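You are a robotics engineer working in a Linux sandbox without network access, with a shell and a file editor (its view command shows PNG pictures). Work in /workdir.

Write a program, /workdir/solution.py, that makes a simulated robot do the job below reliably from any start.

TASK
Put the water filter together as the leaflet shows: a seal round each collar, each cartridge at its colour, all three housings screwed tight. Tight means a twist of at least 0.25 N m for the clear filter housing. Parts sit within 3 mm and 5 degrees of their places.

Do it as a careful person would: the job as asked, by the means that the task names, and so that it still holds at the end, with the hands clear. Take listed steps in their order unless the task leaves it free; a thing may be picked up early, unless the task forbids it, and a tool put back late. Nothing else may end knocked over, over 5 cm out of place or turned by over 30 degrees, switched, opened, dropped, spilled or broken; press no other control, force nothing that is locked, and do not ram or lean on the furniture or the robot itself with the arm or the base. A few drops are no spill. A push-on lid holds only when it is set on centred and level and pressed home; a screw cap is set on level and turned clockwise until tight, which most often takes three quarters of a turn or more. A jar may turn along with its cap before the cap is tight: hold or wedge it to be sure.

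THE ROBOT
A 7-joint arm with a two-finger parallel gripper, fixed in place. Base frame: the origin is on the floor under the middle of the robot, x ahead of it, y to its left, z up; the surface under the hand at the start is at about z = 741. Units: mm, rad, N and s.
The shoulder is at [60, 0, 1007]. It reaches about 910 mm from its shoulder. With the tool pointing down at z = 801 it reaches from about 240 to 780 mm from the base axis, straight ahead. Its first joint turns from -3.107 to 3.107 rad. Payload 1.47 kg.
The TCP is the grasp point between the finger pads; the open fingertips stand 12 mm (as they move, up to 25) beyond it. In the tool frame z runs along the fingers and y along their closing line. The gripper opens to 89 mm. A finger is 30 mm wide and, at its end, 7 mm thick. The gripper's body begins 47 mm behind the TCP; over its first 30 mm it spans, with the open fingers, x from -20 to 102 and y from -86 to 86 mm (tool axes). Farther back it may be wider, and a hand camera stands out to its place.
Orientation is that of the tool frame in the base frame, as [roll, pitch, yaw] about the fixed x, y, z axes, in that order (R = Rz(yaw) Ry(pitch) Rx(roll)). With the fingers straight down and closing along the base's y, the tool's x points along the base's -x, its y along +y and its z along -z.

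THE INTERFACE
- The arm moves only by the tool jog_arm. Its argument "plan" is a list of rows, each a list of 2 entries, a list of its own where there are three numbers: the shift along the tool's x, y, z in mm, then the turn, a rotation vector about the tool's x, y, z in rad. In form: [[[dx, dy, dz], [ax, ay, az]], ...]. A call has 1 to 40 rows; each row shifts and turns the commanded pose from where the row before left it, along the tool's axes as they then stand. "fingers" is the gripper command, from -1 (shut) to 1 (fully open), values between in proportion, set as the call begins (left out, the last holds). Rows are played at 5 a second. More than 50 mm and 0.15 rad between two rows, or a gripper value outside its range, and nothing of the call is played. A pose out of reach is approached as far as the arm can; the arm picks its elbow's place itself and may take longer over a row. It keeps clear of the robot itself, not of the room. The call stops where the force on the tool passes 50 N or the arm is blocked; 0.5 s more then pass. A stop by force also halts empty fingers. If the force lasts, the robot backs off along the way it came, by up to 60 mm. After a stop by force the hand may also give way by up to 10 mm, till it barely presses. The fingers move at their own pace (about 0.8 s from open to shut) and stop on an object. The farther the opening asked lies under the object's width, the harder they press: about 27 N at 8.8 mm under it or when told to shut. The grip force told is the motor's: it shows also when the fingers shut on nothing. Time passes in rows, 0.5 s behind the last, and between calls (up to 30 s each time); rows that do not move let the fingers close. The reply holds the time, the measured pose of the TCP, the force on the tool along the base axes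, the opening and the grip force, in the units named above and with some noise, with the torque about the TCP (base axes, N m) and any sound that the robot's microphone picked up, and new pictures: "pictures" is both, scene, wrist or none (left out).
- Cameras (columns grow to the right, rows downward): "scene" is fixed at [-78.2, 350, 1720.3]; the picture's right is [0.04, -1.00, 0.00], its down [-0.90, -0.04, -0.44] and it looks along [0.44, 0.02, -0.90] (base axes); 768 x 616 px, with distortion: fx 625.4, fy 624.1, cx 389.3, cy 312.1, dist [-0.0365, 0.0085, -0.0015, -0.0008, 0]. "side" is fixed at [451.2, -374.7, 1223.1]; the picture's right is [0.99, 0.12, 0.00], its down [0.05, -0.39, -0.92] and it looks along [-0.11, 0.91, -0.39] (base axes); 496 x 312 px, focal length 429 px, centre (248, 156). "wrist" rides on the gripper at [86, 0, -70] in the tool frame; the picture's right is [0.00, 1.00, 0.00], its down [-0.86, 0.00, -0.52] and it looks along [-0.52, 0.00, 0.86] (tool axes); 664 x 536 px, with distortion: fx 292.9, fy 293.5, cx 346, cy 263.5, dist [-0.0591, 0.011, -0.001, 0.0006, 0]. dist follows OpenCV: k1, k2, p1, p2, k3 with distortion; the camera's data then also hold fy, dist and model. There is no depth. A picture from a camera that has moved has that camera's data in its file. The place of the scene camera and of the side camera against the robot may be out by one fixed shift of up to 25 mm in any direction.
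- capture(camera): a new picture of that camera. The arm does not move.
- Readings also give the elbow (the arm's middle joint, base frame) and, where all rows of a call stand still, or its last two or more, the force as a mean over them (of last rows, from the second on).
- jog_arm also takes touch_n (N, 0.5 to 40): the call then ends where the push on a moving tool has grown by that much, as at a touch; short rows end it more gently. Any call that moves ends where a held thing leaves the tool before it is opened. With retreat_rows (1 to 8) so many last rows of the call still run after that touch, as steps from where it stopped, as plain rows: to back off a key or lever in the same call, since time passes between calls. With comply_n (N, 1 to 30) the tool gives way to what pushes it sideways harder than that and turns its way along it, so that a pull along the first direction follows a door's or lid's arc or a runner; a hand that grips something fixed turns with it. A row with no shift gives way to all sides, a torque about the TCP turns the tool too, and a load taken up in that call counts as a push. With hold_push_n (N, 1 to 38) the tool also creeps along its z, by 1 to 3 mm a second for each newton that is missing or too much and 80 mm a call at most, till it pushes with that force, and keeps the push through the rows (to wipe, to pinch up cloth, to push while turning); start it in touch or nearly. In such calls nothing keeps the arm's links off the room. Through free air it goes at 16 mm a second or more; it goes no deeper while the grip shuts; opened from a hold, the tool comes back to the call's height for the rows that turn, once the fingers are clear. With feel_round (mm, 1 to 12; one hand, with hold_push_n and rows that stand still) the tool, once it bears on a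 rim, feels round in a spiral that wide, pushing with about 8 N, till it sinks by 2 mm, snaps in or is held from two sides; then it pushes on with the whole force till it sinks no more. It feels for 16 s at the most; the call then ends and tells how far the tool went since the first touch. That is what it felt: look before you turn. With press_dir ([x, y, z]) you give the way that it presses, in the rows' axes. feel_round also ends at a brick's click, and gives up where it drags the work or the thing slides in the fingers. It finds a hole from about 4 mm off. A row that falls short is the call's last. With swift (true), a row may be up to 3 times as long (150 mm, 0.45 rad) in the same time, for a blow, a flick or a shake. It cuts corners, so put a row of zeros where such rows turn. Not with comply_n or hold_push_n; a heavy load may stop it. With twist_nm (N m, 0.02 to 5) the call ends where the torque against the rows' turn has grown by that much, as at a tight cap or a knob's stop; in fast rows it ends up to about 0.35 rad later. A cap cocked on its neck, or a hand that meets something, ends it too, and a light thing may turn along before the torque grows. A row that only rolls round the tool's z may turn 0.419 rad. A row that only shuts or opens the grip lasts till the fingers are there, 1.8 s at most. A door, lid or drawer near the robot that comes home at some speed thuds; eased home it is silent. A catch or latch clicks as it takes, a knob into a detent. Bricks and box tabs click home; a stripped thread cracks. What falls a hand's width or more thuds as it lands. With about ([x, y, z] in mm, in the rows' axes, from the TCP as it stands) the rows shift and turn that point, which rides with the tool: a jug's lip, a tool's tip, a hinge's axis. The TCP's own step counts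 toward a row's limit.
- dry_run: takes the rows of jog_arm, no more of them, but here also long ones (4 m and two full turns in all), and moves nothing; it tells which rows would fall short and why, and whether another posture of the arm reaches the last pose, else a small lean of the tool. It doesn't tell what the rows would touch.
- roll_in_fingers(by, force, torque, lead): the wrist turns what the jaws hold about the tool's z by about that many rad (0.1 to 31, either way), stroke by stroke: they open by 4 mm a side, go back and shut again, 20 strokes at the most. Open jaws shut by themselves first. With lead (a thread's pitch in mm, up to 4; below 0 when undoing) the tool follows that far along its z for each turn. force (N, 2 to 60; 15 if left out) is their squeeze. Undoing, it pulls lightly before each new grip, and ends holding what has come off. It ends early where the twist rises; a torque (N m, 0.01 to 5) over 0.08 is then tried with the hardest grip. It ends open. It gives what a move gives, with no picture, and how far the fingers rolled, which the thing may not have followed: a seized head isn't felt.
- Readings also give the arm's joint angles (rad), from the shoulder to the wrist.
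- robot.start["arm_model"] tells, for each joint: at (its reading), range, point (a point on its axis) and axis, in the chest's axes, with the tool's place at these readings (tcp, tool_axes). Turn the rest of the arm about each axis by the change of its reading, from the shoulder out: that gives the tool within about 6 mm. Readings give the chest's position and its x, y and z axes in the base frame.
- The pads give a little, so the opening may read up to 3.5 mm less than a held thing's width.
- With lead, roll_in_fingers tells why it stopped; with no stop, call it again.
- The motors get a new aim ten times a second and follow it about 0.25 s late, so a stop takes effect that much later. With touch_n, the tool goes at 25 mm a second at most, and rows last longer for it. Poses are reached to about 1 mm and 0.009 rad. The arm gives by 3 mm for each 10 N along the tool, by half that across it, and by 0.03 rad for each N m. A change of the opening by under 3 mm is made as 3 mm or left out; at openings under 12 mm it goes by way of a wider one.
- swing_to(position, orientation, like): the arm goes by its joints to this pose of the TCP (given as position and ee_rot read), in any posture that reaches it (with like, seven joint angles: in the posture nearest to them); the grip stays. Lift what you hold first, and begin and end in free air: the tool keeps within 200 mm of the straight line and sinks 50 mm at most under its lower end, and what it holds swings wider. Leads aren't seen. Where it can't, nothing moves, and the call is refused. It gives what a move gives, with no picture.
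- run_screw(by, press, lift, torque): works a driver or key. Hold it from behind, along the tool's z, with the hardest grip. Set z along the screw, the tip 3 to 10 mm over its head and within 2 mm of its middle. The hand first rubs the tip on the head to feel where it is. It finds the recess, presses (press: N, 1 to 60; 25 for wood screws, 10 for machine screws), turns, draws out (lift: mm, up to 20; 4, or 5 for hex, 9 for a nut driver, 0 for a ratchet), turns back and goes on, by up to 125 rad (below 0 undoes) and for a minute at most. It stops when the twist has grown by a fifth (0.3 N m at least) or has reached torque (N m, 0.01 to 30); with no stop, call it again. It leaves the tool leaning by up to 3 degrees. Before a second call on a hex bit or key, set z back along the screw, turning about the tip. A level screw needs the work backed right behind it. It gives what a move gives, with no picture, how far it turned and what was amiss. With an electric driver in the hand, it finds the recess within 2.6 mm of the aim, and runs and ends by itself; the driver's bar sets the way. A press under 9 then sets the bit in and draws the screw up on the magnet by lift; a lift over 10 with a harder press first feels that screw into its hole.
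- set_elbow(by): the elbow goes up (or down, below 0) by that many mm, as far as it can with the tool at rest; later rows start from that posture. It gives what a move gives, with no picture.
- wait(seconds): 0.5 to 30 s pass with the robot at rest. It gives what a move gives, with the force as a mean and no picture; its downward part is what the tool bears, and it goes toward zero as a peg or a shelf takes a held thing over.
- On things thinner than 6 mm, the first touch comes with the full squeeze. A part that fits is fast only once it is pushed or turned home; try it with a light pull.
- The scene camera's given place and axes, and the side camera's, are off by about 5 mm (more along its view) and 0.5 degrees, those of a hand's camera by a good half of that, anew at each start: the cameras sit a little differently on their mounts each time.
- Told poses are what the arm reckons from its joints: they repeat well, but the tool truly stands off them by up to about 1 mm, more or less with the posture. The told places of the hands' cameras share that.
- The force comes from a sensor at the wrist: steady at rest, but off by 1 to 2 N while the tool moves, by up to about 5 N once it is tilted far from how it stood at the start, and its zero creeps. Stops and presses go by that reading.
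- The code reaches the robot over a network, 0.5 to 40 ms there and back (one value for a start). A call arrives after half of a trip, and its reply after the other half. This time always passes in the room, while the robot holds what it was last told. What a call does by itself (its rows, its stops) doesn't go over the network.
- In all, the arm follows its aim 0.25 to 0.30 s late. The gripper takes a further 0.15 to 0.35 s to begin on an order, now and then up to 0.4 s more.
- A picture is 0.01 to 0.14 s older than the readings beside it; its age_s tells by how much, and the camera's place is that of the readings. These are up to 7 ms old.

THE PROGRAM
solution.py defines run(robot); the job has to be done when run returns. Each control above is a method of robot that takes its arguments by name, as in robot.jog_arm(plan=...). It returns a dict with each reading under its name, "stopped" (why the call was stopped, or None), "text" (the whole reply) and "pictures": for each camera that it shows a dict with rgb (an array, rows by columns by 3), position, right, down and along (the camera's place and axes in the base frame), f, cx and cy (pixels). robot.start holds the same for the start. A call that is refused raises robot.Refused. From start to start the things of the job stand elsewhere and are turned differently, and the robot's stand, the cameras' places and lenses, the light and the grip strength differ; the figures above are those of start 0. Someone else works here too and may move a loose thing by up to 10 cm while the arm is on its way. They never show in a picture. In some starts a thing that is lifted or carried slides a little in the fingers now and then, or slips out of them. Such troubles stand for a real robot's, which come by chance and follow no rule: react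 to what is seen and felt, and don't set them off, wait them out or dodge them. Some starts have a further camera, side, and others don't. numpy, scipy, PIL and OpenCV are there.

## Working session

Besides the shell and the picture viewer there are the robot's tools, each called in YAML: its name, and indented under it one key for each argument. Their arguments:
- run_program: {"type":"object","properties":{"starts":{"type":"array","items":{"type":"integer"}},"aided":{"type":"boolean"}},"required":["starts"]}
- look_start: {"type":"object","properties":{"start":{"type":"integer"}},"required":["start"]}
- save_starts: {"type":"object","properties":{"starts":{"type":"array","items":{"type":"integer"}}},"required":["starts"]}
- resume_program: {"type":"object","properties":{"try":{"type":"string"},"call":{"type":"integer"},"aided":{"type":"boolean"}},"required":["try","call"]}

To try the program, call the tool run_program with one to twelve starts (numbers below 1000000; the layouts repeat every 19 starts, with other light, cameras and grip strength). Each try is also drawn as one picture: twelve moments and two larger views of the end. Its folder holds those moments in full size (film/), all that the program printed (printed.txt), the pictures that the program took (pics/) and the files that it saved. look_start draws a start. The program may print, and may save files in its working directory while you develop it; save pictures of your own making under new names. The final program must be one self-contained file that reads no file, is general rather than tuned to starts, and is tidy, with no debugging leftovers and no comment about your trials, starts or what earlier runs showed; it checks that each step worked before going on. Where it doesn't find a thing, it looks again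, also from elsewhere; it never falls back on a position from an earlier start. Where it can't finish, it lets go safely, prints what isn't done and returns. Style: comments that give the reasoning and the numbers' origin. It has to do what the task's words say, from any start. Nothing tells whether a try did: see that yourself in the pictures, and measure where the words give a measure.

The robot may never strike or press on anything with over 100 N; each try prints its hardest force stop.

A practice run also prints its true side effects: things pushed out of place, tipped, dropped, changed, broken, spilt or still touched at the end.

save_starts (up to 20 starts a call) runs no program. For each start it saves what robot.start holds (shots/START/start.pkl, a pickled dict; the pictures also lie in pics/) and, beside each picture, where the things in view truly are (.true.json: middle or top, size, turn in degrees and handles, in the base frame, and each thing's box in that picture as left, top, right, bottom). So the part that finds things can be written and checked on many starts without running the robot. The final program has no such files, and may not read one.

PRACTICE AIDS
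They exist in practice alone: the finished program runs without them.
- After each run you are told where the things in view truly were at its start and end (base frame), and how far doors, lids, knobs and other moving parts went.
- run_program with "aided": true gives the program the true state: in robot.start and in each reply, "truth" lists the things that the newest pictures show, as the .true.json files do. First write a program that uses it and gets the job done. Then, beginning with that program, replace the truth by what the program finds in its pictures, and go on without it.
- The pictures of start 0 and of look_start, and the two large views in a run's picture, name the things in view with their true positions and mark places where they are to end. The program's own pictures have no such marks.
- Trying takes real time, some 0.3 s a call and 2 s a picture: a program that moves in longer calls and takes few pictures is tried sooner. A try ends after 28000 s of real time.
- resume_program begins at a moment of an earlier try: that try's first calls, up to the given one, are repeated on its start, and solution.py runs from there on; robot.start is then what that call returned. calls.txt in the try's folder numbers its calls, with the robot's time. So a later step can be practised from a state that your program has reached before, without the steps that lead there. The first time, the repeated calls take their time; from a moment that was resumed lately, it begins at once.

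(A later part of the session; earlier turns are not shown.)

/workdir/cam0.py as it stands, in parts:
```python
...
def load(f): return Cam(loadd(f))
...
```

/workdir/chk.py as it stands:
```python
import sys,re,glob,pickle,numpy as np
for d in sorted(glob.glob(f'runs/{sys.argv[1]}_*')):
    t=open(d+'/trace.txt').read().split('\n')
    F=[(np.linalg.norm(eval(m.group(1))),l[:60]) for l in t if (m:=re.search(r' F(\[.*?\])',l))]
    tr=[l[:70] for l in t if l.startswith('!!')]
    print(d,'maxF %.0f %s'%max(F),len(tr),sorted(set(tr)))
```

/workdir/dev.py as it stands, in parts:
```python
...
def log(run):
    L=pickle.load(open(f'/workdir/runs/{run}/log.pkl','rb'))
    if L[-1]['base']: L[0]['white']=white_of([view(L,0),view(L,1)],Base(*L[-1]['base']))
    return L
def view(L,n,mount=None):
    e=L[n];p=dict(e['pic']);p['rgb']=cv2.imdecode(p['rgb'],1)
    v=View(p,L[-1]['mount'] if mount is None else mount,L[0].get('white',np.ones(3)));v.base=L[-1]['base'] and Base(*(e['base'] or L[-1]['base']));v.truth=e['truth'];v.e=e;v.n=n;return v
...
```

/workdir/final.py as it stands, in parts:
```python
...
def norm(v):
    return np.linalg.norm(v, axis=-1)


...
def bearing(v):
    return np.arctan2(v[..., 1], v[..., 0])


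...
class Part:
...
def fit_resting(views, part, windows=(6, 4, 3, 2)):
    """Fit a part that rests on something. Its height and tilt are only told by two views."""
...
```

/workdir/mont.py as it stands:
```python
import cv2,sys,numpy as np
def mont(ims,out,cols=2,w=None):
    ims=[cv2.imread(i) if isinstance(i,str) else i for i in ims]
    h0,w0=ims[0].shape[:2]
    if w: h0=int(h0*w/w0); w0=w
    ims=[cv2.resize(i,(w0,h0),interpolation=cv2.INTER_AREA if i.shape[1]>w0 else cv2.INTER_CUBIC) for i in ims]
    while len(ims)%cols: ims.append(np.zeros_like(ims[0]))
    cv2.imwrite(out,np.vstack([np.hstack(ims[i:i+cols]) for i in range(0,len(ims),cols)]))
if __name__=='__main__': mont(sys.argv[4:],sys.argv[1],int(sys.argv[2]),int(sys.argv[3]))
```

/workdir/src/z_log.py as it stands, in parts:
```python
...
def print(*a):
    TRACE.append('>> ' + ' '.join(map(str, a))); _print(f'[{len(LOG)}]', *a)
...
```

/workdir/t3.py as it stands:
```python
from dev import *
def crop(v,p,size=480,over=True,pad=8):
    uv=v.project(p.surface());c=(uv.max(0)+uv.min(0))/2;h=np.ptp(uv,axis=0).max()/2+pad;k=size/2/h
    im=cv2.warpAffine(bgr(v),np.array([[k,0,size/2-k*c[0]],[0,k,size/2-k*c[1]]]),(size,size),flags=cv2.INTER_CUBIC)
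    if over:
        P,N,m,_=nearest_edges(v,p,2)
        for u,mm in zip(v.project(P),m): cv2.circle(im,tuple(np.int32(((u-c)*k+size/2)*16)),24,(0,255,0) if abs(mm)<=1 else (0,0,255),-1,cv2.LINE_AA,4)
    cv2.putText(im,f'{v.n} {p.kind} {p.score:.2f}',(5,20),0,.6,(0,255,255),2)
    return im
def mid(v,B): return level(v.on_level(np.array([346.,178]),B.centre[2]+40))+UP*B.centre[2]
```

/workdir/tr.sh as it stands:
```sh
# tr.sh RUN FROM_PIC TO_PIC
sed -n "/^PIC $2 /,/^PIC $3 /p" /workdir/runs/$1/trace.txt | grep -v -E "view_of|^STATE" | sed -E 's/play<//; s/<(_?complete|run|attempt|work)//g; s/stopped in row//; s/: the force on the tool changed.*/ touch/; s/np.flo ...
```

run_program:
  starts: [2,3,5,16,17,18]
  aided: true

```text
start 2: the program ran to its end; ended at 885 s after 428 calls; force stops 0; side effects: none; picture: runs/034_start2/film.png
truly, at the start (base frame, mm): water filter base middle [442.0, 482.0, 809.0], turned -40.0 degrees; red seal ring middle [234.0, 420.0, 760.0], turned -27.0 degrees; white filter cartridge middle [589.0, 307.0, 801.0], turned 50.0 degrees; red seal ring middle [309.0, 381.0, 760.0], turned -27.0 degrees; black filter cartridge middle [474.0, 294.0, 801.0], turned 34.0 degrees; red seal ring middle [385.0, 342.0, 760.0], turned -27.0 degrees; orange filter cartridge middle [739.0, 463.0, 801.0], turned 119.0 degrees; clear filter housing middle [85.0, 588.0, 775.0], turned 150.0 degrees; clear filter housing middle [193.0, 603.0, 775.0], turned -88.0 degrees; clear filter housing middle [218.0, 786.0, 775.0], turned 28.0 degrees
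truly, at the end (base frame, mm): water filter base middle [442.0, 483.0, 809.0], turned -40.0 degrees; red seal ring middle [489.0, 442.0, 786.0], turned -46.0 degrees; white filter cartridge middle [359.0, 552.0, 839.0], turned 49.0 degrees; red seal ring middle [359.0, 552.0, 786.0], turned -99.0 degrees; black filter cartridge middle [425.0, 496.0, 839.0], turned 34.0 degrees; red seal ring middle [425.0, 496.0, 786.0], turned 139.0 degrees; orange filter cartridge middle [490.0, 443.0, 839.0], turned -161.0 degrees; clear filter housing middle [359.0, 552.0, 857.0], turned 90.0 degrees; clear filter housing middle [425.0, 497.0, 857.0], turned 37.0 degrees; clear filter housing middle [490.0, 442.0, 857.0], turned -26.0 degrees; seal rest middle [309.0, 381.0, 752.0], turned -27.0 degrees
[56] Collar 1, housing: the arm was stopped: stopped in row 7: the arm was blocked (arm near the robot's body); the commanded pose is now the measured one.
[58] inspect: none 0 housing
[85] The filter is put together and tight.
[85] twists [0.48, 0.59, 0.49]

start 3: the program ran to its end; ended at 923 s after 461 calls; force stops 0; side effects: none; picture: runs/034_start3/film.png
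truly, at the start (base frame, mm): water filter base middle [582.0, 339.0, 802.0], turned -42.0 degrees; red seal ring middle [398.0, 312.0, 753.0], turned -41.0 degrees; white filter cartridge middle [728.0, 98.0, 794.0], turned -151.0 degrees; red seal ring middle [462.0, 256.0, 753.0], turned -41.0 degrees; black filter cartridge middle [647.0, 85.0, 794.0], turned -148.0 degrees; red seal ring middle [526.0, 200.0, 753.0], turned -41.0 degrees; orange filter cartridge middle [820.0, 161.0, 794.0], turned -93.0 degrees; clear filter housing middle [331.0, 431.0, 768.0], turned 42.0 degrees; clear filter housing middle [342.0, 564.0, 768.0], turned 150.0 degrees; clear filter housing middle [453.0, 663.0, 768.0], turned -18.0 degrees; seal rest middle [462.0, 256.0, 745.0], turned -41.0 degrees
truly, at the end (base frame, mm): water filter base middle [581.0, 339.0, 802.0], turned -41.0 degrees; red seal ring middle [502.0, 410.0, 779.0], turned 130.0 degrees; white filter cartridge middle [501.0, 410.0, 832.0], turned -151.0 degrees; red seal ring middle [565.0, 353.0, 779.0], turned 119.0 degrees; black filter cartridge middle [565.0, 354.0, 832.0], turned -138.0 degrees; red seal ring middle [627.0, 298.0, 779.0], turned -40.0 degrees; orange filter cartridge middle [629.0, 297.0, 832.0], turned 149.0 degrees; clear filter housing middle [501.0, 410.0, 850.0], turned -35.0 degrees; clear filter housing middle [565.0, 353.0, 850.0], turned -35.0 degrees; clear filter housing middle [628.0, 297.0, 850.0], turned -37.0 degrees; seal rest middle [462.0, 256.0, 745.0], turned -41.0 degrees
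[50] Collar 3, orange cartridge: the orange cartridge left the fingers.
[52] inspect: none 2 orange
[91] The filter is put together and tight.
[91] twists [0.58, 0.53, 0.47]

start 5: the program ran to its end; ended at 873 s after 432 calls; force stops 0; side effects: none; picture: runs/034_start5/film.png
truly, at the start (base frame, mm): water filter base middle [394.0, 398.0, 798.0], turned -48.0 degrees; red seal ring middle [274.0, 329.0, 749.0], turned -41.0 degrees; white filter cartridge middle [557.0, 213.0, 790.0], turned -51.0 degrees; red seal ring middle [338.0, 273.0, 749.0], turned -41.0 degrees; black filter cartridge middle [457.0, 95.0, 790.0], turned -72.0 degrees; red seal ring middle [402.0, 218.0, 749.0], turned -41.0 degrees; orange filter cartridge middle [664.0, 259.0, 790.0], turned -134.0 degrees; clear filter housing middle [95.0, 483.0, 764.0], turned 123.0 degrees; clear filter housing middle [213.0, 603.0, 764.0], turned -12.0 degrees; clear filter housing middle [231.0, 743.0, 764.0], turned -155.0 degrees; seal rest middle [338.0, 273.0, 741.0], turned -41.0 degrees
truly, at the end (base frame, mm): water filter base middle [394.0, 398.0, 798.0], turned -48.0 degrees; red seal ring middle [322.0, 478.0, 775.0], turned 129.0 degrees; white filter cartridge middle [322.0, 477.0, 828.0], turned 90.0 degrees; red seal ring middle [379.0, 415.0, 775.0], turned 129.0 degrees; black filter cartridge middle [379.0, 414.0, 828.0], turned -162.0 degrees; red seal ring middle [436.0, 352.0, 775.0], turned 170.0 degrees; orange filter cartridge middle [437.0, 352.0, 828.0], turned -104.0 degrees; clear filter housing middle [322.0, 477.0, 846.0], turned 52.0 degrees; clear filter housing middle [379.0, 415.0, 846.0], turned -30.0 degrees;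 clear filter housing middle [436.0, 352.0, 846.0], turned -37.0 degrees; seal rest middle [338.0, 273.0, 741.0], turned -41.0 degrees
[74] Collar 3, housing: the hand met something on its way to the housing.
[76] inspect: none 2 housing
[85] The filter is put together and tight.
[85] twists [0.58, 0.45, 0.76]

start 16: the program ran to its end; ended at 893 s after 447 calls; force stops 0; side effects: none; picture: runs/034_start16/film.png
truly, at the start (base frame, mm): water filter base middle [497.0, 469.0, 809.0], turned -30.0 degrees; red seal ring middle [344.0, 406.0, 760.0], turned -46.0 degrees; white filter cartridge middle [711.0, 241.0, 801.0], turned 98.0 degrees; red seal ring middle [403.0, 345.0, 760.0], turned -46.0 degrees; black filter cartridge middle [562.0, 232.0, 801.0], turned -146.0 degrees; red seal ring middle [462.0, 284.0, 760.0], turned -46.0 degrees; orange filter cartridge middle [761.0, 309.0, 801.0], turned -58.0 degrees; clear filter housing middle [221.0, 464.0, 775.0], turned -86.0 degrees; clear filter housing middle [224.0, 622.0, 775.0], turned -70.0 degrees; clear filter housing middle [321.0, 695.0, 775.0], turned -122.0 degrees; seal rest middle [403.0, 345.0, 752.0], turned -46.0 degrees
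truly, at the end (base frame, mm): water filter base middle [497.0, 469.0, 809.0], turned -30.0 degrees; red seal ring middle [404.0, 523.0, 786.0], turned 13.0 degrees; white filter cartridge middle [404.0, 523.0, 839.0], turned -42.0 degrees; red seal ring middle [477.0, 480.0, 786.0], turned -47.0 degrees; black filter cartridge middle [478.0, 480.0, 839.0], turned 84.0 degrees; red seal ring middle [551.0, 437.0, 786.0], turned -46.0 degrees; orange filter cartridge middle [552.0, 438.0, 839.0], turned -118.0 degrees; clear filter housing middle [404.0, 523.0, 857.0], turned 119.0 degrees; clear filter housing middle [478.0, 481.0, 857.0], turned -14.0 degrees; clear filter housing middle [551.0, 438.0, 857.0], turned -91.0 degrees; seal rest middle [403.0, 345.0, 752.0], turned -46.0 degrees
[80] Collar 3, housing: the housing is not where it was seen.
[82] inspect: none 2 housing
[91] The filter is put together and tight.
[91] twists [0.44, 0.49, 0.66]

start 17: the program ran to its end; ended at 801 s after 430 calls; force stops 0; side effects: none; picture: runs/034_start17/film.png
truly, at the start (base frame, mm): water filter base middle [487.0, -125.0, 799.0], turned -89.0 degrees; red seal ring middle [328.0, -58.0, 750.0], turned -78.0 degrees; white filter cartridge middle [391.0, -376.0, 791.0], turned -15.0 degrees; red seal ring middle [345.0, -141.0, 750.0], turned -78.0 degrees; black filter cartridge middle [307.0, -328.0, 791.0], turned 59.0 degrees; red seal ring middle [363.0, -224.0, 750.0], turned -78.0 degrees; orange filter cartridge middle [515.0, -388.0, 791.0], turned 175.0 degrees; clear filter housing middle [345.0, 221.0, 765.0], turned 73.0 degrees; clear filter housing middle [487.0, 185.0, 765.0], turned 104.0 degrees; clear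 filter housing middle [591.0, 190.0, 805.0], turned -105.0 degrees; seal rest middle [345.0, -141.0, 742.0], turned -78.0 degrees; water filter leaflet middle [736.0, -28.0, 868.0], turned -95.0 degrees
truly, at the end (base frame, mm): water filter base middle [487.0, -125.0, 799.0], turned -89.0 degrees; red seal ring middle [486.0, -18.0, 776.0], turned -98.0 degrees; white filter cartridge middle [485.0, -18.0, 829.0], turned 75.0 degrees; red seal ring middle [487.0, -104.0, 776.0], turned -119.0 degrees; black filter cartridge middle [487.0, -103.0, 829.0], turned 79.0 degrees; red seal ring middle [487.0, -187.0, 776.0], turned 125.0 degrees; orange filter cartridge middle [487.0, -188.0, 829.0], turned -155.0 degrees; clear filter housing middle [486.0, -103.0, 847.0], turned 136.0 degrees; clear filter housing middle [487.0, -188.0, 847.0], turned -20.0 degrees; clear filter housing middle [485.0, -18.0, 847.0], turned 155.0 degrees; seal rest middle [345.0, -141.0, 742.0], turned -78.0 degrees; water filter leaflet middle [736.0, -28.0, 868.0], turned -95.0 degrees
[2] Looking elsewhere: the spigots of the filter base are not to be seen.
[77] The filter is put together and tight.
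[77] twists [0.5, 0.21, 0.56, 0.46]

start 18: the program ran to its end; ended at 861 s after 419 calls; force stops 0; side effects: none; picture: runs/034_start18/film.png
truly, at the start (base frame, mm): water filter base middle [406.0, 543.0, 795.0], turned -26.0 degrees; red seal ring middle [271.0, 403.0, 746.0], turned -37.0 degrees; white filter cartridge middle [647.0, 335.0, 787.0], turned 88.0 degrees; red seal ring middle [340.0, 352.0, 746.0], turned -37.0 degrees; black filter cartridge middle [519.0, 332.0, 787.0], turned -45.0 degrees; red seal ring middle [408.0, 302.0, 746.0], turned -37.0 degrees; orange filter cartridge middle [664.0, 427.0, 787.0], turned 62.0 degrees; clear filter housing middle [121.0, 469.0, 761.0], turned -79.0 degrees; clear filter housing middle [127.0, 602.0, 761.0], turned 150.0 degrees; clear filter housing middle [161.0, 792.0, 761.0], turned -128.0 degrees; seal rest middle [340.0, 352.0, 738.0], turned -37.0 degrees
truly, at the end (base frame, mm): water filter base middle [406.0, 543.0, 795.0], turned -26.0 degrees; red seal ring middle [310.0, 589.0, 772.0], turned 12.0 degrees; white filter cartridge middle [309.0, 590.0, 825.0], turned -63.0 degrees; red seal ring middle [385.0, 553.0, 772.0], turned -41.0 degrees; black filter cartridge middle [386.0, 553.0, 825.0], turned -45.0 degrees; red seal ring middle [462.0, 516.0, 772.0], turned -27.0 degrees; orange filter cartridge middle [462.0, 517.0, 825.0], turned 62.0 degrees; clear filter housing middle [309.0, 590.0, 844.0], turned -179.0 degrees; clear filter housing middle [386.0, 553.0, 844.0], turned -16.0 degrees; clear filter housing middle [462.0, 517.0, 844.0], turned -17.0 degrees; seal rest middle [340.0, 352.0, 738.0], turned -37.0 degrees
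[45] hand black seen [0.  0.  2.6] tilt 0 true (array([-0.9,  0.9,  1.5]), 0)
[60] Collar 1, housing: the arm fell short of its aim.
[82] The filter is put together and tight.
[82] twists [0.59, 0.55, 0.49]
```

```bash
cd /workdir && python3 chk.py 033; python3 chk.py 034; grep -h -i -E "sound|crack|thud|click" runs/03[34]*/trace.txt | cut -c1-200 | head; cat src/z_log.py | head -70
```

```text
runs/033_start10 maxF 7 777.6 screw<fit_housing<attempt<_complete<run n37 {'hold_pus 1 ["!! ('the housing left the fingers',)"]
runs/033_start11 maxF 7 837.2 screw<fit_housing<attempt<_complete<run n30 {'hold_pus 1 ["!! ('the white cartridge left the fingers',)"]
runs/033_start12 maxF 6 873.1 tighten<_tighten<screw<fit_housing<attempt n2 {} p[509 0 []
runs/033_start14 maxF 7 485.5 screw<fit_housing<attempt<_complete<run n30 {'hold_pus 1 ["!! ('the housing is not where it was seen',)"]
runs/033_start15 maxF 7 797.0 screw<fit_housing<attempt<_complete<run n33 {'hold_pus 1 ["!! ('the housing is not where it was seen',)"]
runs/033_start9 maxF 7 794.5 screw<fit_housing<attempt<_complete<run n37 {'hold_pus 0 []
runs/034_start16 maxF 7 815.4 screw<fit_housing<attempt<_complete<run n33 {'hold_pus 1 ["!! ('the housing is not where it was seen',)"]
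runs/034_start17 maxF 6 730.5 screw<fit_housing<attempt<_complete<run n34 {'hold_pus 1 ["!! ('the spigots of the filter base are not to be seen',)"]
runs/034_start18 maxF 6 828.7 screw<fit_housing<attempt<_complete<run n30 {'hold_pus 1 ["!! ('the arm fell short of its aim',)"]
runs/034_start2 maxF 7 831.5 screw<fit_housing<attempt<_complete<run n37 {'hold_pus 1 ['!! ("the arm was stopped: stopped in row 7: the arm was blocked (arm n']
runs/034_start3 maxF 8 890.0 screw<fit_housing<attempt<_complete<run n37 {'hold_pus 1 ["!! ('the orange cartridge left the fingers',)"]
runs/034_start5 maxF 8 612.5 screw<fit_housing<attempt<_complete<run n37 {'hold_pus 1 ["!! ('the hand met something on its way to the housing',)"]


# ======== development overlay: logging ========
import zlib, pickle, sys, time, traceback
np.set_printoptions(precision=1, suppress=True, linewidth=200)
LOG = []
_pic = Job.picture
def _picture(self):
    rep = self.robot.capture(camera='wrist')
    v = View(rep['pictures']['wrist'], self.mount, self.white, self.base, holding=self.arm.held is not None); v.truth = rep.get('truth'); v.n = len(LOG)
    f = sys._getframe(1); names = []
    while f: names.append(f.f_code.co_name); f = f.f_back
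    pic = dict(rep['pictures']['wrist']); pic['rgb'] = cv2.imencode('.png', pic['rgb'])[1]
    h = self.arm.held
    LOG.append(dict(pic=pic, truth=v.truth, by=names[:6], pose=self.arm.pose, opening=self.arm.opening, t=self.arm.reply['time'], mount=self.mount,
                    base=self.base and (self.base.centre, self.base.angle), held=h and (h.kind, h.centre, h.axis), fitted=list(self.fitted),
                    leaflet=self.leaflet and dict(self.leaflet.__dict__), loose=[dict(p.__dict__) for p in self.loose]))
    TRACE.append(f'PIC {v.n} {names[:4]}')
    return v
Job.picture = _picture
TRACE = []
_jog = Arm.jog
def _jog2(self, rows, **o):
    s = _jog(self, rows, **o); r = self.reply
    f = sys._getframe(1); names = []
    while f and len(names) < 5: names.append(f.f_code.co_name); f = f.f_back
    TRACE.append(f"{r['time']} {'<'.join(names)} n{len(rows)} {o} p{self.p} e{self.p-self.aim[0]} F{r['ft_force']} T{r['torque'][2]} w{r['grip_width']} q{self.q} {r.get('sound') or ''} {(s or '')[:90]}")
    if r.get('sound'): print('SOUND', r['time'], r['sound'])
    return s
Arm.jog = _jog2
_print = print
def print(*a):
    TRACE.append('>> ' + ' '.join(map(str, a))); _print(f'[{len(LOG)}]', *a)
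_ti = Trouble.__init__
def _tinit(self, *a): _ti(self, *a); TRACE.append(f'!! {a}'); snap(a)
Trouble.__init__ = _tinit
_sih = spot_in_hand
def spot_in_hand(view, part, p, R):
    g = _sih(view, part, p, R)
    t = view.truth and min(view.truth, key=lambda t: norm(t['centre'] - part.centre))
    m = f"hand {part.kind} seen {g.centre - part.centre} tilt {np.degrees(g.tilt):.0f} true {t and (t['centre'] - part.centre, t['tilt'])}"
    print(m) if norm(g.centre - part.centre) > 2.5 or (t and norm(t['centre'] - part.centre) > 4) else TRACE.append(m)
    return g
_ins = Job.inspect
def _inspect(self, collar, kind):
    p = _ins(self, collar, kind)
    TRACE.append(f"inspect {collar} {kind} {p and (p.centre - self.base.seated(collar, kind).centre, round(np.degrees(p.tilt)), round(p.score, 2))}")
    if not p: print('inspect: none', collar, kind)
    return p
Job.inspect = _inspect
_tg = Job.tighten
TQ = []
def _tighten(self):
    r = _tg(self); TQ.append(self.arm.reply['torque'][2]); return r
Job.tighten = _tighten
def freeze(o):
    if isinstance(o, View): return None
    if isinstance(o, (Part, Base, Leaflet, Table, Clutter, Kinematics, Arm, Job)):
        return {'__c': type(o).__name__, **{k: freeze(v) for k, v in o.__dict__.items() if k not in ('robot', 'reply', 'grid', 'room')}}
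    if isinstance(o, dict): return {k: freeze(v) for k, v in o.items()}
    if isinstance(o, list): return [freeze(v) for v in o]
    if isinstance(o, (set, np.ndarray)): return o.copy()
    return o
def thaw(o):
    if isinstance(o, dict):
        d = {k: thaw(v) for k, v in o.items() if k != '__c'}
        if '__c' not in o: return d
        x = object.__new__(globals()[o['__c']]); x.__dict__.update(d)
        if o['__c'] == 'Job' and x.clutter:
            x.__dict__.setdefault('tried', [])
```

```bash
cd /workdir && bash tr.sh 034_start2 52 56 230; echo; bash tr.sh 034_start5 70 74 200; echo;  bash tr.sh 034_start18 58 60 200 | tail -22
```

```text
inspect 2 orange (([-0.1, 0.6, -2.1]), 0, (0.94))
349.6 travel<go_best<approach<grasp n11 {} p[43.8 612.6 852.7] e[-0.8 0.4 0.7] F[-0.2, -0.6, 0.4] T0.04 w88.8 q[1.3 0.8 0.6 1.2 -0.7 1.4 -0.6] 
PIC 55 ['approach', 'grasp', 'pick_lying', 'fetch']
351.3 set_opening<approach<grasp<pick_lying<fetch n2 {'fingers': 0.66} p[44.2 611.9 851.9] e[-0. -0.5 -0.4] F[-0.2, 0.0, 0.2] T0.01 w74.0 q[1.3 0.8 0.6 1.2 -0.7 1.4 -0.6] 
352.0 move<approach<grasp<pick_lying n1 {} p[45.6 611.9 852.5] e[0.6 -0.6 0.5] F[0.7, -0.3, 1.1] T0.0 w74.0 q[1.3 0.8 0.6 1.2 -0.7 1.4 -0.6] 
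355.8 feel<grasp<pick_lying<fetch n16 {'touch_n': 4.0} p[65.1 600.7 780.2] e[0. -0.3 -0.5] F[-0.1, -0.9, 0.7] T0.04 w74.0 q[1.3 0.9 0.6 1.4 -0.7 1.3 -0.6] 
357.8 set_opening<take<lift<grasp<pick_lying n2 {'fingers': -1.0} p[65.1 600.6 780.5] e[0. -0.4 -0.2] F[0.1, -1.1, 0.6] T0.04 w57.6 q[1.3 0.9 0.6 1.4 -0.7 1.3 -0.6] 
359.2 move<lift<grasp<pick_lying n4 {} p[65.2 600.5 804.7] e[0.1 -0.5 -1. ] F[0.1, -0.7, -1.2] T0.03 w57.6 q[1.3 0.9 0.6 1.4 -0.7 1.3 -0.6] 
365.8 travel<go_best<set_down<fetch n29 {} p[101.7 589.2 877.5] e[0.6 0.3 -1.1] F[0.4, -1.0, -0.5] T0.14 w57.6 q[1.8 1. 0.1 1.2 -1.1 1.8 2.3] 
368.3 feel<set_down<fetch<set_housing_on n10 {'touch_n': 4.0} p[101. 589.3 850.8] e[-0.1 0.4 0.2] F[0.1, -1.0, -0.1] T0.14 w57.6 q[1.8 1. 0.1 1.2 -1.1 1.8 2.3] 
371.0 feel<set_down<fetch<set_housing_on n22 {'touch_n': 3} p[101.3 589.5 838.2] e[0.2 0.6 19.6] F[0.0, -1.0, 1.1] T0.09 w57.6 q[1.8 1. 0.1 1.2 -1.1 1.8 2.3] 11 touch
373.0 set_opening<release<set_down<fetch<set_housing_on n2 {'fingers': 0.69} p[101.4 589.5 838.2] e[0.1 0. 0. ] F[0.4, -0.8, 0.8] T0.11 w76.0 q[1.8 1. 0.1 1.2 -1.1 1.8 2.3] 
374.9 move<set_down<fetch<set_housing_on n7 {} p[54.6 597.1 869.3] e[9.5 -2.1 -7.5] F[-0.7, -0.6, 0.3] T0.1 w76.0 q[1.9 1.1 0.2 1. -1.1 1.9 2.3] 7: the arm was blocked (arm near the robot's body); the commanded pose is n
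!! ("the arm was stopped: 7: the arm was blocked (arm near the robot's body); the commanded pose is now the measured one",)
>> Collar 1, housing: the arm was stopped: 7: the arm was blocked (arm near the robot's body); the commanded pose is now the measured one.
376.2 set_opening<release<recover n2 {'fingers': 1.0} p[55.9 596.7 869.4] e[1.3 -0.4 0.1] F[0.1, -0.7, 0.9] T0.1 w88.8 q[1.9 1.1 0.2 1. -1.1 1.9 2.3] 
380.0 back_off<recover n13 {'touch_n': 10} p[0.4 606.1 888.4] e[1.9 -0.6 0.2] F[0.3, -0.8, 0.4] T0.11 w88.8 q[1.9 1.4 0.6 0.5 -1.6 2.2 2.1] 

inspect 1 housing (([-0.4, -0.7, -3.2]), 0, (0.76))
679.8 travel<go_best<approach<grasp n22 {} p[181.9 719.9 837.5] e[0.7 -0. -0.9] F[-0.4, 0.0, -0.6] T-0.01 w88.8 q[1.3 1. 0.4 1.1 -0.9 1.1 -1.7] 
PIC 73 ['approach', 'grasp', 'pick_lying', 'fetch']
681.3 set_opening<approach<grasp<pick_lying<fetch n2 {'fingers': 0.66} p[182.1 720. 837.9] e[0.5 0.1 -0.1] F[-0.4, 0.0, -0.4] T0.0 w74.0 q[1.3 1. 0.4 1.1 -0.9 1.1 -1.7] 
682.0 move<approach<grasp<pick_lying n1 {} p[182.1 720. 838. ] e[0.8 0.2 -0.4] F[-0.3, 0.0, -0.4] T-0.01 w74.0 q[1.3 1. 0.4 1.1 -0.9 1.1 -1.7] 
686.0 feel<grasp<pick_lying<fetch n16 {'touch_n': 4.0} p[208.6 732. 775.2] e[-1.5 -1.2 4.8] F[-0.7, -0.3, -0.6] T0.01 w74.0 q[1.3 1.1 0.4 1. -0.9 1. -1.7] 16 touch
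!! ('the hand met something on its way to the housing',)
>> Collar 3, housing: the hand met something on its way to the housing.
687.5 set_opening<release<recover n2 {'fingers': 1.0} p[208.6 732.1 775.3] e[0. 0.1 0.1] F[-0.7, -0.2, -0.5] T0.0 w88.8 q[1.3 1.1 0.4 1. -0.9 1. -1.7] 
690.7 back_off<recover n13 {'touch_n': 10} p[184.8 721.4 829.2] e[-1.1 -0. -0.5] F[-0.8, 0.0, -0.6] T-0.03 w88.8 q[1.3 1. 0.4 1.1 -0.9 1. -1.7] 

411.1 feel<lower_onto<set_housing_on<fit_housing n13 {'touch_n': 3.5} p[309.5 589.1 1013.6] e[0.2 0.4 -0.3] F[0.6, 0.4, -1.6] T0.0 w34.4 q[0.9 0.7 0.6 1. -0.3 1.5 -1.9] 
414.4 feel<set_housing_on<fit_housing n14 {'touch_n': 4.0} p[310.2 588.2 945.2] e[0.3 -0.5 -0.7] F[0.5, 0.6, -1.5] T0.0 w34.4 q[0.8 0.7 0.6 1.2 -0.3 1.3 -1.9] 
415.2 move<trim<set_housing_on<fit_housing n1 {} p[309.2 589.5 945.8] e[-0.3 0.4 -0.6] F[0.4, 0.8, -1.6] T0.01 w34.4 q[0.8 0.7 0.6 1.2 -0.3 1.3 -1.9] 
416.0 move<trim<set_housing_on<fit_housing n1 {} p[310.3 588.1 945.5] e[0.5 -0.4 -1. ] F[0.4, 0.5, -1.5] T-0.01 w34.4 q[0.8 0.7 0.6 1.2 -0.3 1.3 -1.9] 
416.7 move<trim<set_housing_on<fit_housing n1 {} p[309. 588.5 946.1] e[-0.4 -0.4 -0.6] F[0.7, 0.6, -1.4] T-0.01 w34.4 q[0.8 0.7 0.6 1.2 -0.3 1.3 -1.9] 
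420.2 feel<set_housing_on<fit_housing n19 {'touch_n': 5} p[309.9 588.9 929.2] e[0.5 -0. 10.5] F[0.7, 0.6, 0.0] T-0.02 w34.4 q[0.8 0.7 0.6 1.3 -0.4 1.3 -1.9] 15 touch
427.4 screw<fit_housing n33 {'hold_push_n': 5, 'twist_nm': 0.3} p[309.9 589.2 927.5] e[0. 0.3 -1.7] F[-0.1, -2.6, 4.6] T0.04 w34.4 q[1.3 0.6 -0.2 1.3 0.1 1.2 2.5] 
429.2 set_opening<release<screw<fit_housing n2 {'fingers': 0.21} p[309.9 589.1 927.5] e[0. 0.2 -1.7] F[0.4, 0.5, -0.2] T0.0 w53.9 q[1.3 0.6 -0.2 1.3 0.1 1.2 2.5] 
437.8 screw<fit_housing n40 {} p[310.1 588.4 932. ] e[0.2 -0.4 -3.5] F[0.3, 0.7, -0.4] T-0.01 w53.9 q[0.7 0.8 0.7 1.2 -0.5 1.3 -2.5] 
438.7 feel<grip_cap<screw<fit_housing n2 {'touch_n': 4.0} p[309.7 588.9 927.1] e[-0.2 0.1 -3.9] F[0.2, 0.5, -0.5] T-0.01 w53.9 q[0.7 0.8 0.7 1.2 -0.5 1.3 -2.5] 
440.3 set_opening<grip_cap<screw<fit_housing n2 {'fingers': -1.0} p[309. 588.8 927. ] e[-0.9 -0. -4. ] F[0.2, 0.6, -0.5] T-0.01 w34.4 q[0.7 0.8 0.7 1.2 -0.5 1.3 -2.5] 
448.3 screw<fit_housing n37 {'hold_push_n': 5, 'twist_nm': 0.3} p[310.2 588.2 925.2] e[0.3 -0.6 -5.8] F[-0.9, -3.0, 4.4] T0.03 w34.4 q[1.3 0.6 -0.2 1.3 0.1 1.2 2.4] 
450.3 set_opening<release<screw<fit_housing n2 {'fingers': 0.21} p[310.1 588.1 925.2] e[0.2 -0.7 -5.8] F[0.7, 0.7, -0.3] T-0.01 w53.9 q[1.3 0.6 -0.2 1.3 0.1 1.2 2.4] 
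458.9 screw<fit_housing n40 {} p[309.2 589.2 929. ] e[-0.7 0.4 -4.2] F[0.4, 0.3, -0.2] T0.0 w53.9 q[0.7 0.8 0.7 1.2 -0.5 1.3 -2.5] 
459.6 move<trim<grip_cap<screw n1 {} p[309.3 589.2 928.8] e[-1. 0.6 -4.4] F[0.3, 0.4, 0.0] T0.0 w53.9 q[0.7 0.8 0.7 1.2 -0.5 1.3 -2.5] 
460.4 move<trim<grip_cap<screw n1 {} p[310.4 589. 928.8] e[-0.3 0.7 -4.5] F[0.3, 0.5, -0.2] T0.0 w53.9 q[0.7 0.8 0.7 1.2 -0.5 1.3 -2.5] 
461.2 move<trim<grip_cap<screw n1 {} p[310.3 589. 928.7] e[-0. 0.8 -4.8] F[0.3, 0.5, -0.3] T-0.01 w53.9 q[0.7 0.8 0.7 1.2 -0.5 1.3 -2.5] 
462.1 feel<grip_cap<screw<fit_housing n2 {'touch_n': 4.0} p[309.7 588.1 924.8] e[-0.6 -0.1 -5.2] F[0.4, 0.5, -0.3] T0.0 w53.9 q[0.7 0.8 0.7 1.2 -0.5 1.3 -2.5] 
!! ('the arm fell short of its aim',)
>> Collar 1, housing: the arm fell short of its aim.
463.5 set_opening<release<recover n2 {'fingers': 0.57} p[309.7 588.4 925.3] e[0. 0.3 0.5] F[0.5, 0.3, -0.2] T0.0 w70.1 q[0.7 0.8 0.7 1.2 -0.5 1.3 -2.5] 
466.7 back_off<recover n13 {'touch_n': 10} p[309.5 588.9 985.3] e[-0.8 0.2 0.5] F[0.4, 0.4, -0.1] T-0.02 w70.1 q[0.7 0.7 0.8 1.1 -0.5 1.5 -2.5] 
```

```bash
cd /workdir && cat > t20.py <<'EOF'
from t3 import *
ims=[]
for run,n in [('033_start14',75),('033_start15',71),('034_start16',79),('034_start5',73)]:
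    L=log(run);v=view(L,n)
    H=[Part(**p) for p in L[n]['loose'] if p['kind']=='housing'];p=min(H,key=lambda p:norm(p.centre-L[n]['pose'][0]))
    for k in (n-2,n-1,n):
        t=min([t for t in L[k]['truth'] if 'housing' in t['name']],key=lambda t:norm(t['centre']-p.centre));print(run,k,L[k]['by'][:3],t['centre'],t['yaw'],t['tilt'])
    s=fit_resting([v],p,windows=(8,6,4,3));print('  believed',p.centre,np.degrees(bearing(p.axis)),p.score,'seen',s.centre,s.score)
    ims+=[crop(view(L,n-1),p),crop(v,s)]
mont(ims,'v/a.png',4,400)
EOF
python3 t20.py
```

```text
033_start14 73 ['view_of', 'stereo', 'look_at'] [356.0, 594.0, 768.0] 62.0 90
033_start14 74 ['view_of', 'stereo', 'look_at'] [356.0, 594.0, 768.0] 62.0 90
033_start14 75 ['approach', 'grasp', 'pick_lying'] [416.0, 640.0, 768.0] 118.0 90
  believed [356.7  593.68 768.01] 62.26479509874369 0.7307692307692307 seen [358.22 593.72 768.02] 0.08928571428571429
033_start15 69 ['view_of', 'stereo', 'look_at'] [299.0, 603.0, 763.0] 178.0 90
033_start15 70 ['view_of', 'stereo', 'look_at'] [299.0, 603.0, 763.0] 178.0 90
033_start15 71 ['approach', 'grasp', 'pick_lying'] [278.0, 654.0, 763.0] -148.0 90
  believed [300.58 602.53 762.68] 177.26108462510092 0.7894736842105263 seen [294.95 607.62 762.68] 0.15789473684210525
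034_start16 77 ['view_of', 'stereo', 'look_at'] [321.0, 695.0, 775.0] -122.0 90
034_start16 78 ['view_of', 'stereo', 'look_at'] [321.0, 695.0, 775.0] -122.0 90
034_start16 79 ['approach', 'grasp', 'pick_lying'] [346.0, 768.0, 775.0] -17.0 90
  believed [321.55 696.44 774.96] -122.19729004660078 0.6666666666666666 seen [321.38 696.54 774.96] 0.05357142857142857
034_start5 71 ['view_of', 'stereo', 'look_at'] [231.0, 743.0, 764.0] -155.0 90
034_start5 72 ['view_of', 'stereo', 'look_at'] [231.0, 743.0, 764.0] -155.0 90
034_start5 73 ['approach', 'grasp', 'pick_lying'] [231.0, 743.0, 764.0] -155.0 90
  believed [232.57 743.65 764.29] -155.20425723605246 0.7733333333333333 seen [232.93 744.32 764.29] 1.0
```

View /workdir/runs/034_start2/film.png

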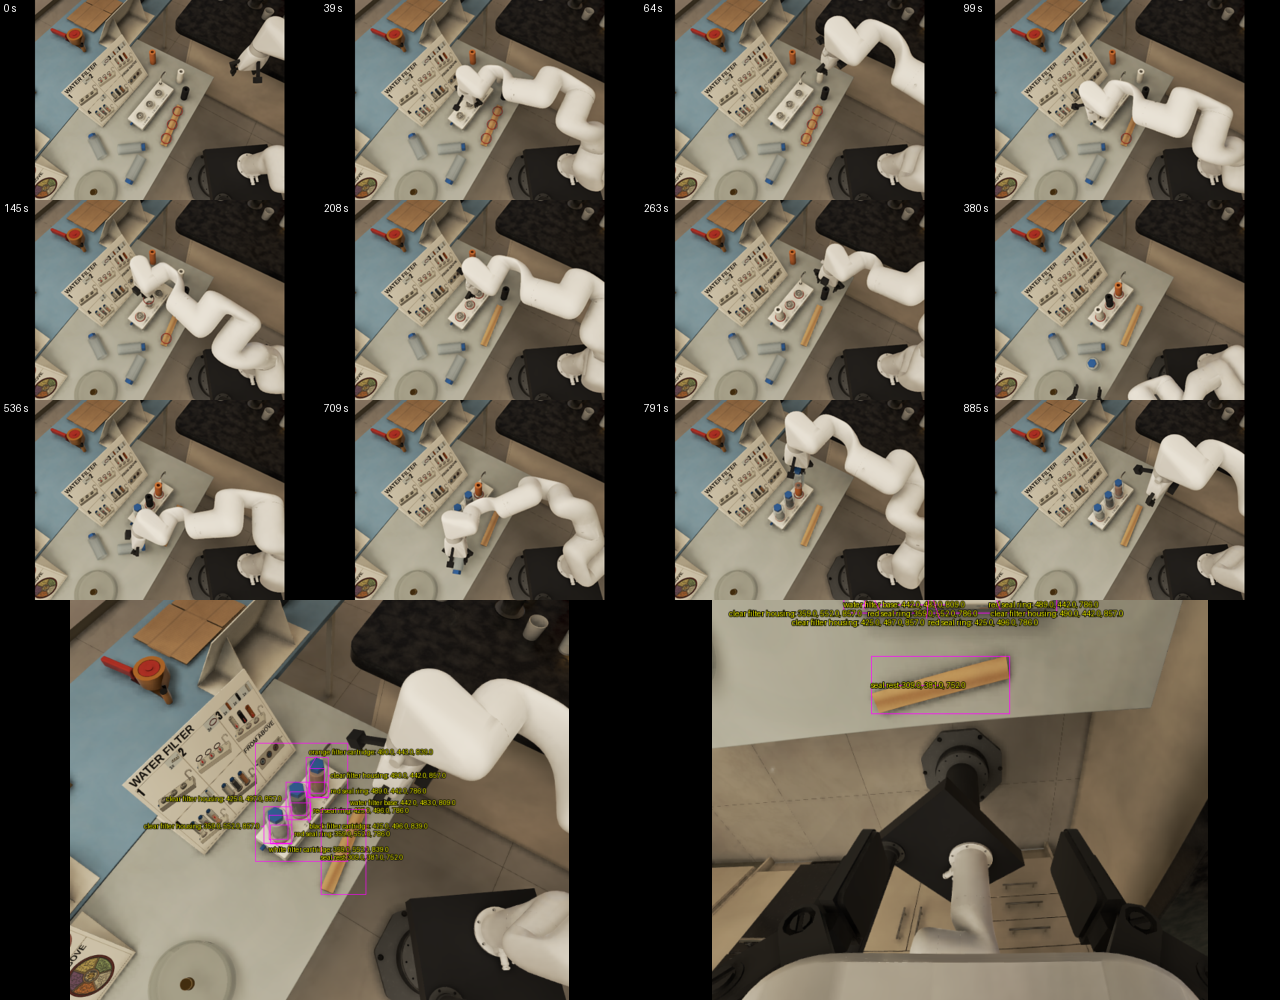

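```bash
cd /workdir && grep -h "screw<fit_housing.* n40" runs/03[234]*/trace.txt | sed -E 's/.* e\[([^]]*)\].*/\1/' | awk '{print $3}' | sort -n | awk '{a[NR]=$1} END{print NR,a[1],a[int(NR*.05)],a[int(NR/2)],a[int(NR*.95)],a[NR]}'; python3 -c "
import pickle,numpy as np
for s in range(19):
    d=pickle.load(open(f'shots/{s}/start.pkl','rb'));print(s,np.round(d['pictures']['scene']['position']),np.round(d['chest position']),end=' | ')
print(d.keys())"; grep -l "blocked" runs/*/trace.txt
```

```text
145 -4.5 -4. -2.9 -0.4 0.6
0 [ -78.  350. 1720.] [  -0.   -0. 1007.] | 1 [ 138.  138. 1814.] [  -0.   -0. 1007.] | 2 [  18.  477. 1772.] [   0.    0. 1007.] | 3 [ 318.  162. 1796.] [  -0.   -0. 1007.] | 4 [ -43.  376. 1700.] [  -0.   -0. 1007.] | 5 [ 509.  542. 1816.] [   0.    0. 1007.] | 6 [ 369. -128. 2098.] [   0.   -0. 1007.] | 7 [ 218. -135. 1753.] [   0.   -0. 1007.] | 8 [  73.  128. 2063.] [   0.    0. 1007.] | 9 [ 522.  135. 1824.] [   0.   -0. 1007.] | 10 [ 234.  -78. 2075.] [   0.    0. 1007.] | 11 [ 259.  148. 1781.] [  -0.    0. 1007.] | 12 [ 188.  181. 1715.] [   0.    0. 1007.] | 13 [ 326.  167. 1812.] [  -0.    0. 1007.] | 14 [ 566.   -5. 1768.] [   0.    0. 1007.] | 15 [ 225.  237. 1746.] [  -0.   -0. 1007.] | 16 [ 449.  500. 1770.] [   0.    0. 1007.] | 17 [ 559. -406. 2028.] [   0.    0. 1007.] | 18 [ 310.  -21. 2066.] [   0.    0. 1007.] | dict_keys(['stopped', 'text', 'time', 'position', 'ee_rot', 'ft_force', 'torque', 'grip_width', 'grasp_force', 'joint angles', 'elbow', 'chest position', 'chest axes', 'pictures', 'arm_model'])
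runs/022_start2/trace.txt
runs/034_start2/trace.txt
```

```bash
cd /workdir && grep -B2 "blocked" runs/022_start2/trace.txt | cut -c1-260 | head -8; ls runs/034_start2/film; python3 - <<'EOF'
import cv2,glob
from mont import mont
ims=[cv2.imread(f) for f in ['shots/2/pics/000_wrist.png']+glob.glob('shots/2/pics/000_side.png')]
for r in ['034_start2','034_start18','033_start12','034_start5']:
    im=cv2.imread(f'runs/{r}/film.png');ims.append(im[600:,712:1208])
mont(ims,'v/a.png',3,600)
EOF
```

```text
331.4 play<feel<set_down<fetch<set_housing_on n24 {'touch_n': 3} p[101.6 588.4 837.8] e[ 0.1 -0.  21. ] F[-0.3, -1.1, 1.2] T0.17 w57.6 q[ 1.9  1.   0.   1.2 -1.   1.7  2.3]  stopped in row 13: the force on the tool changed by as much as was asked; the commande
332.9 set_opening<release<set_down<fetch<set_housing_on n2 {'fingers': 0.6988764044943818} p[101.6 588.4 837.8] e[0. 0. 0.] F[-0.1, -1.1, 0.7] T0.16 w76.0 q[ 1.9  1.   0.   1.2 -1.   1.7  2.3]  
334.9 play<move<set_down<fetch<set_housing_on n7 {} p[ 52.4 597.3 872.6] e[ 6.5 -1.1 -4.3] F[-0.3, -1.1, 0.8] T0.16 w76.0 q[ 1.9  1.1  0.2  1.  -1.1  1.9  2.3]  stopped in row 7: the arm was blocked (arm near the robot's body); the commanded pose is n
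!! ("the arm was stopped: stopped in row 7: the arm was blocked (arm near the robot's body); the commanded pose is now the measured one",)
STATE 7
>> Collar 1, housing: the arm was stopped: stopped in row 7: the arm was blocked (arm near the robot's body); the commanded pose is now the measured one.
00_0s.png
01_39s.png
02_64s.png
03_99s.png
04_145s.png
05_208s.png
06_263s.png
07_380s.png
08_536s.png
09_709s.png
10_791s.png
11_885s.png
```

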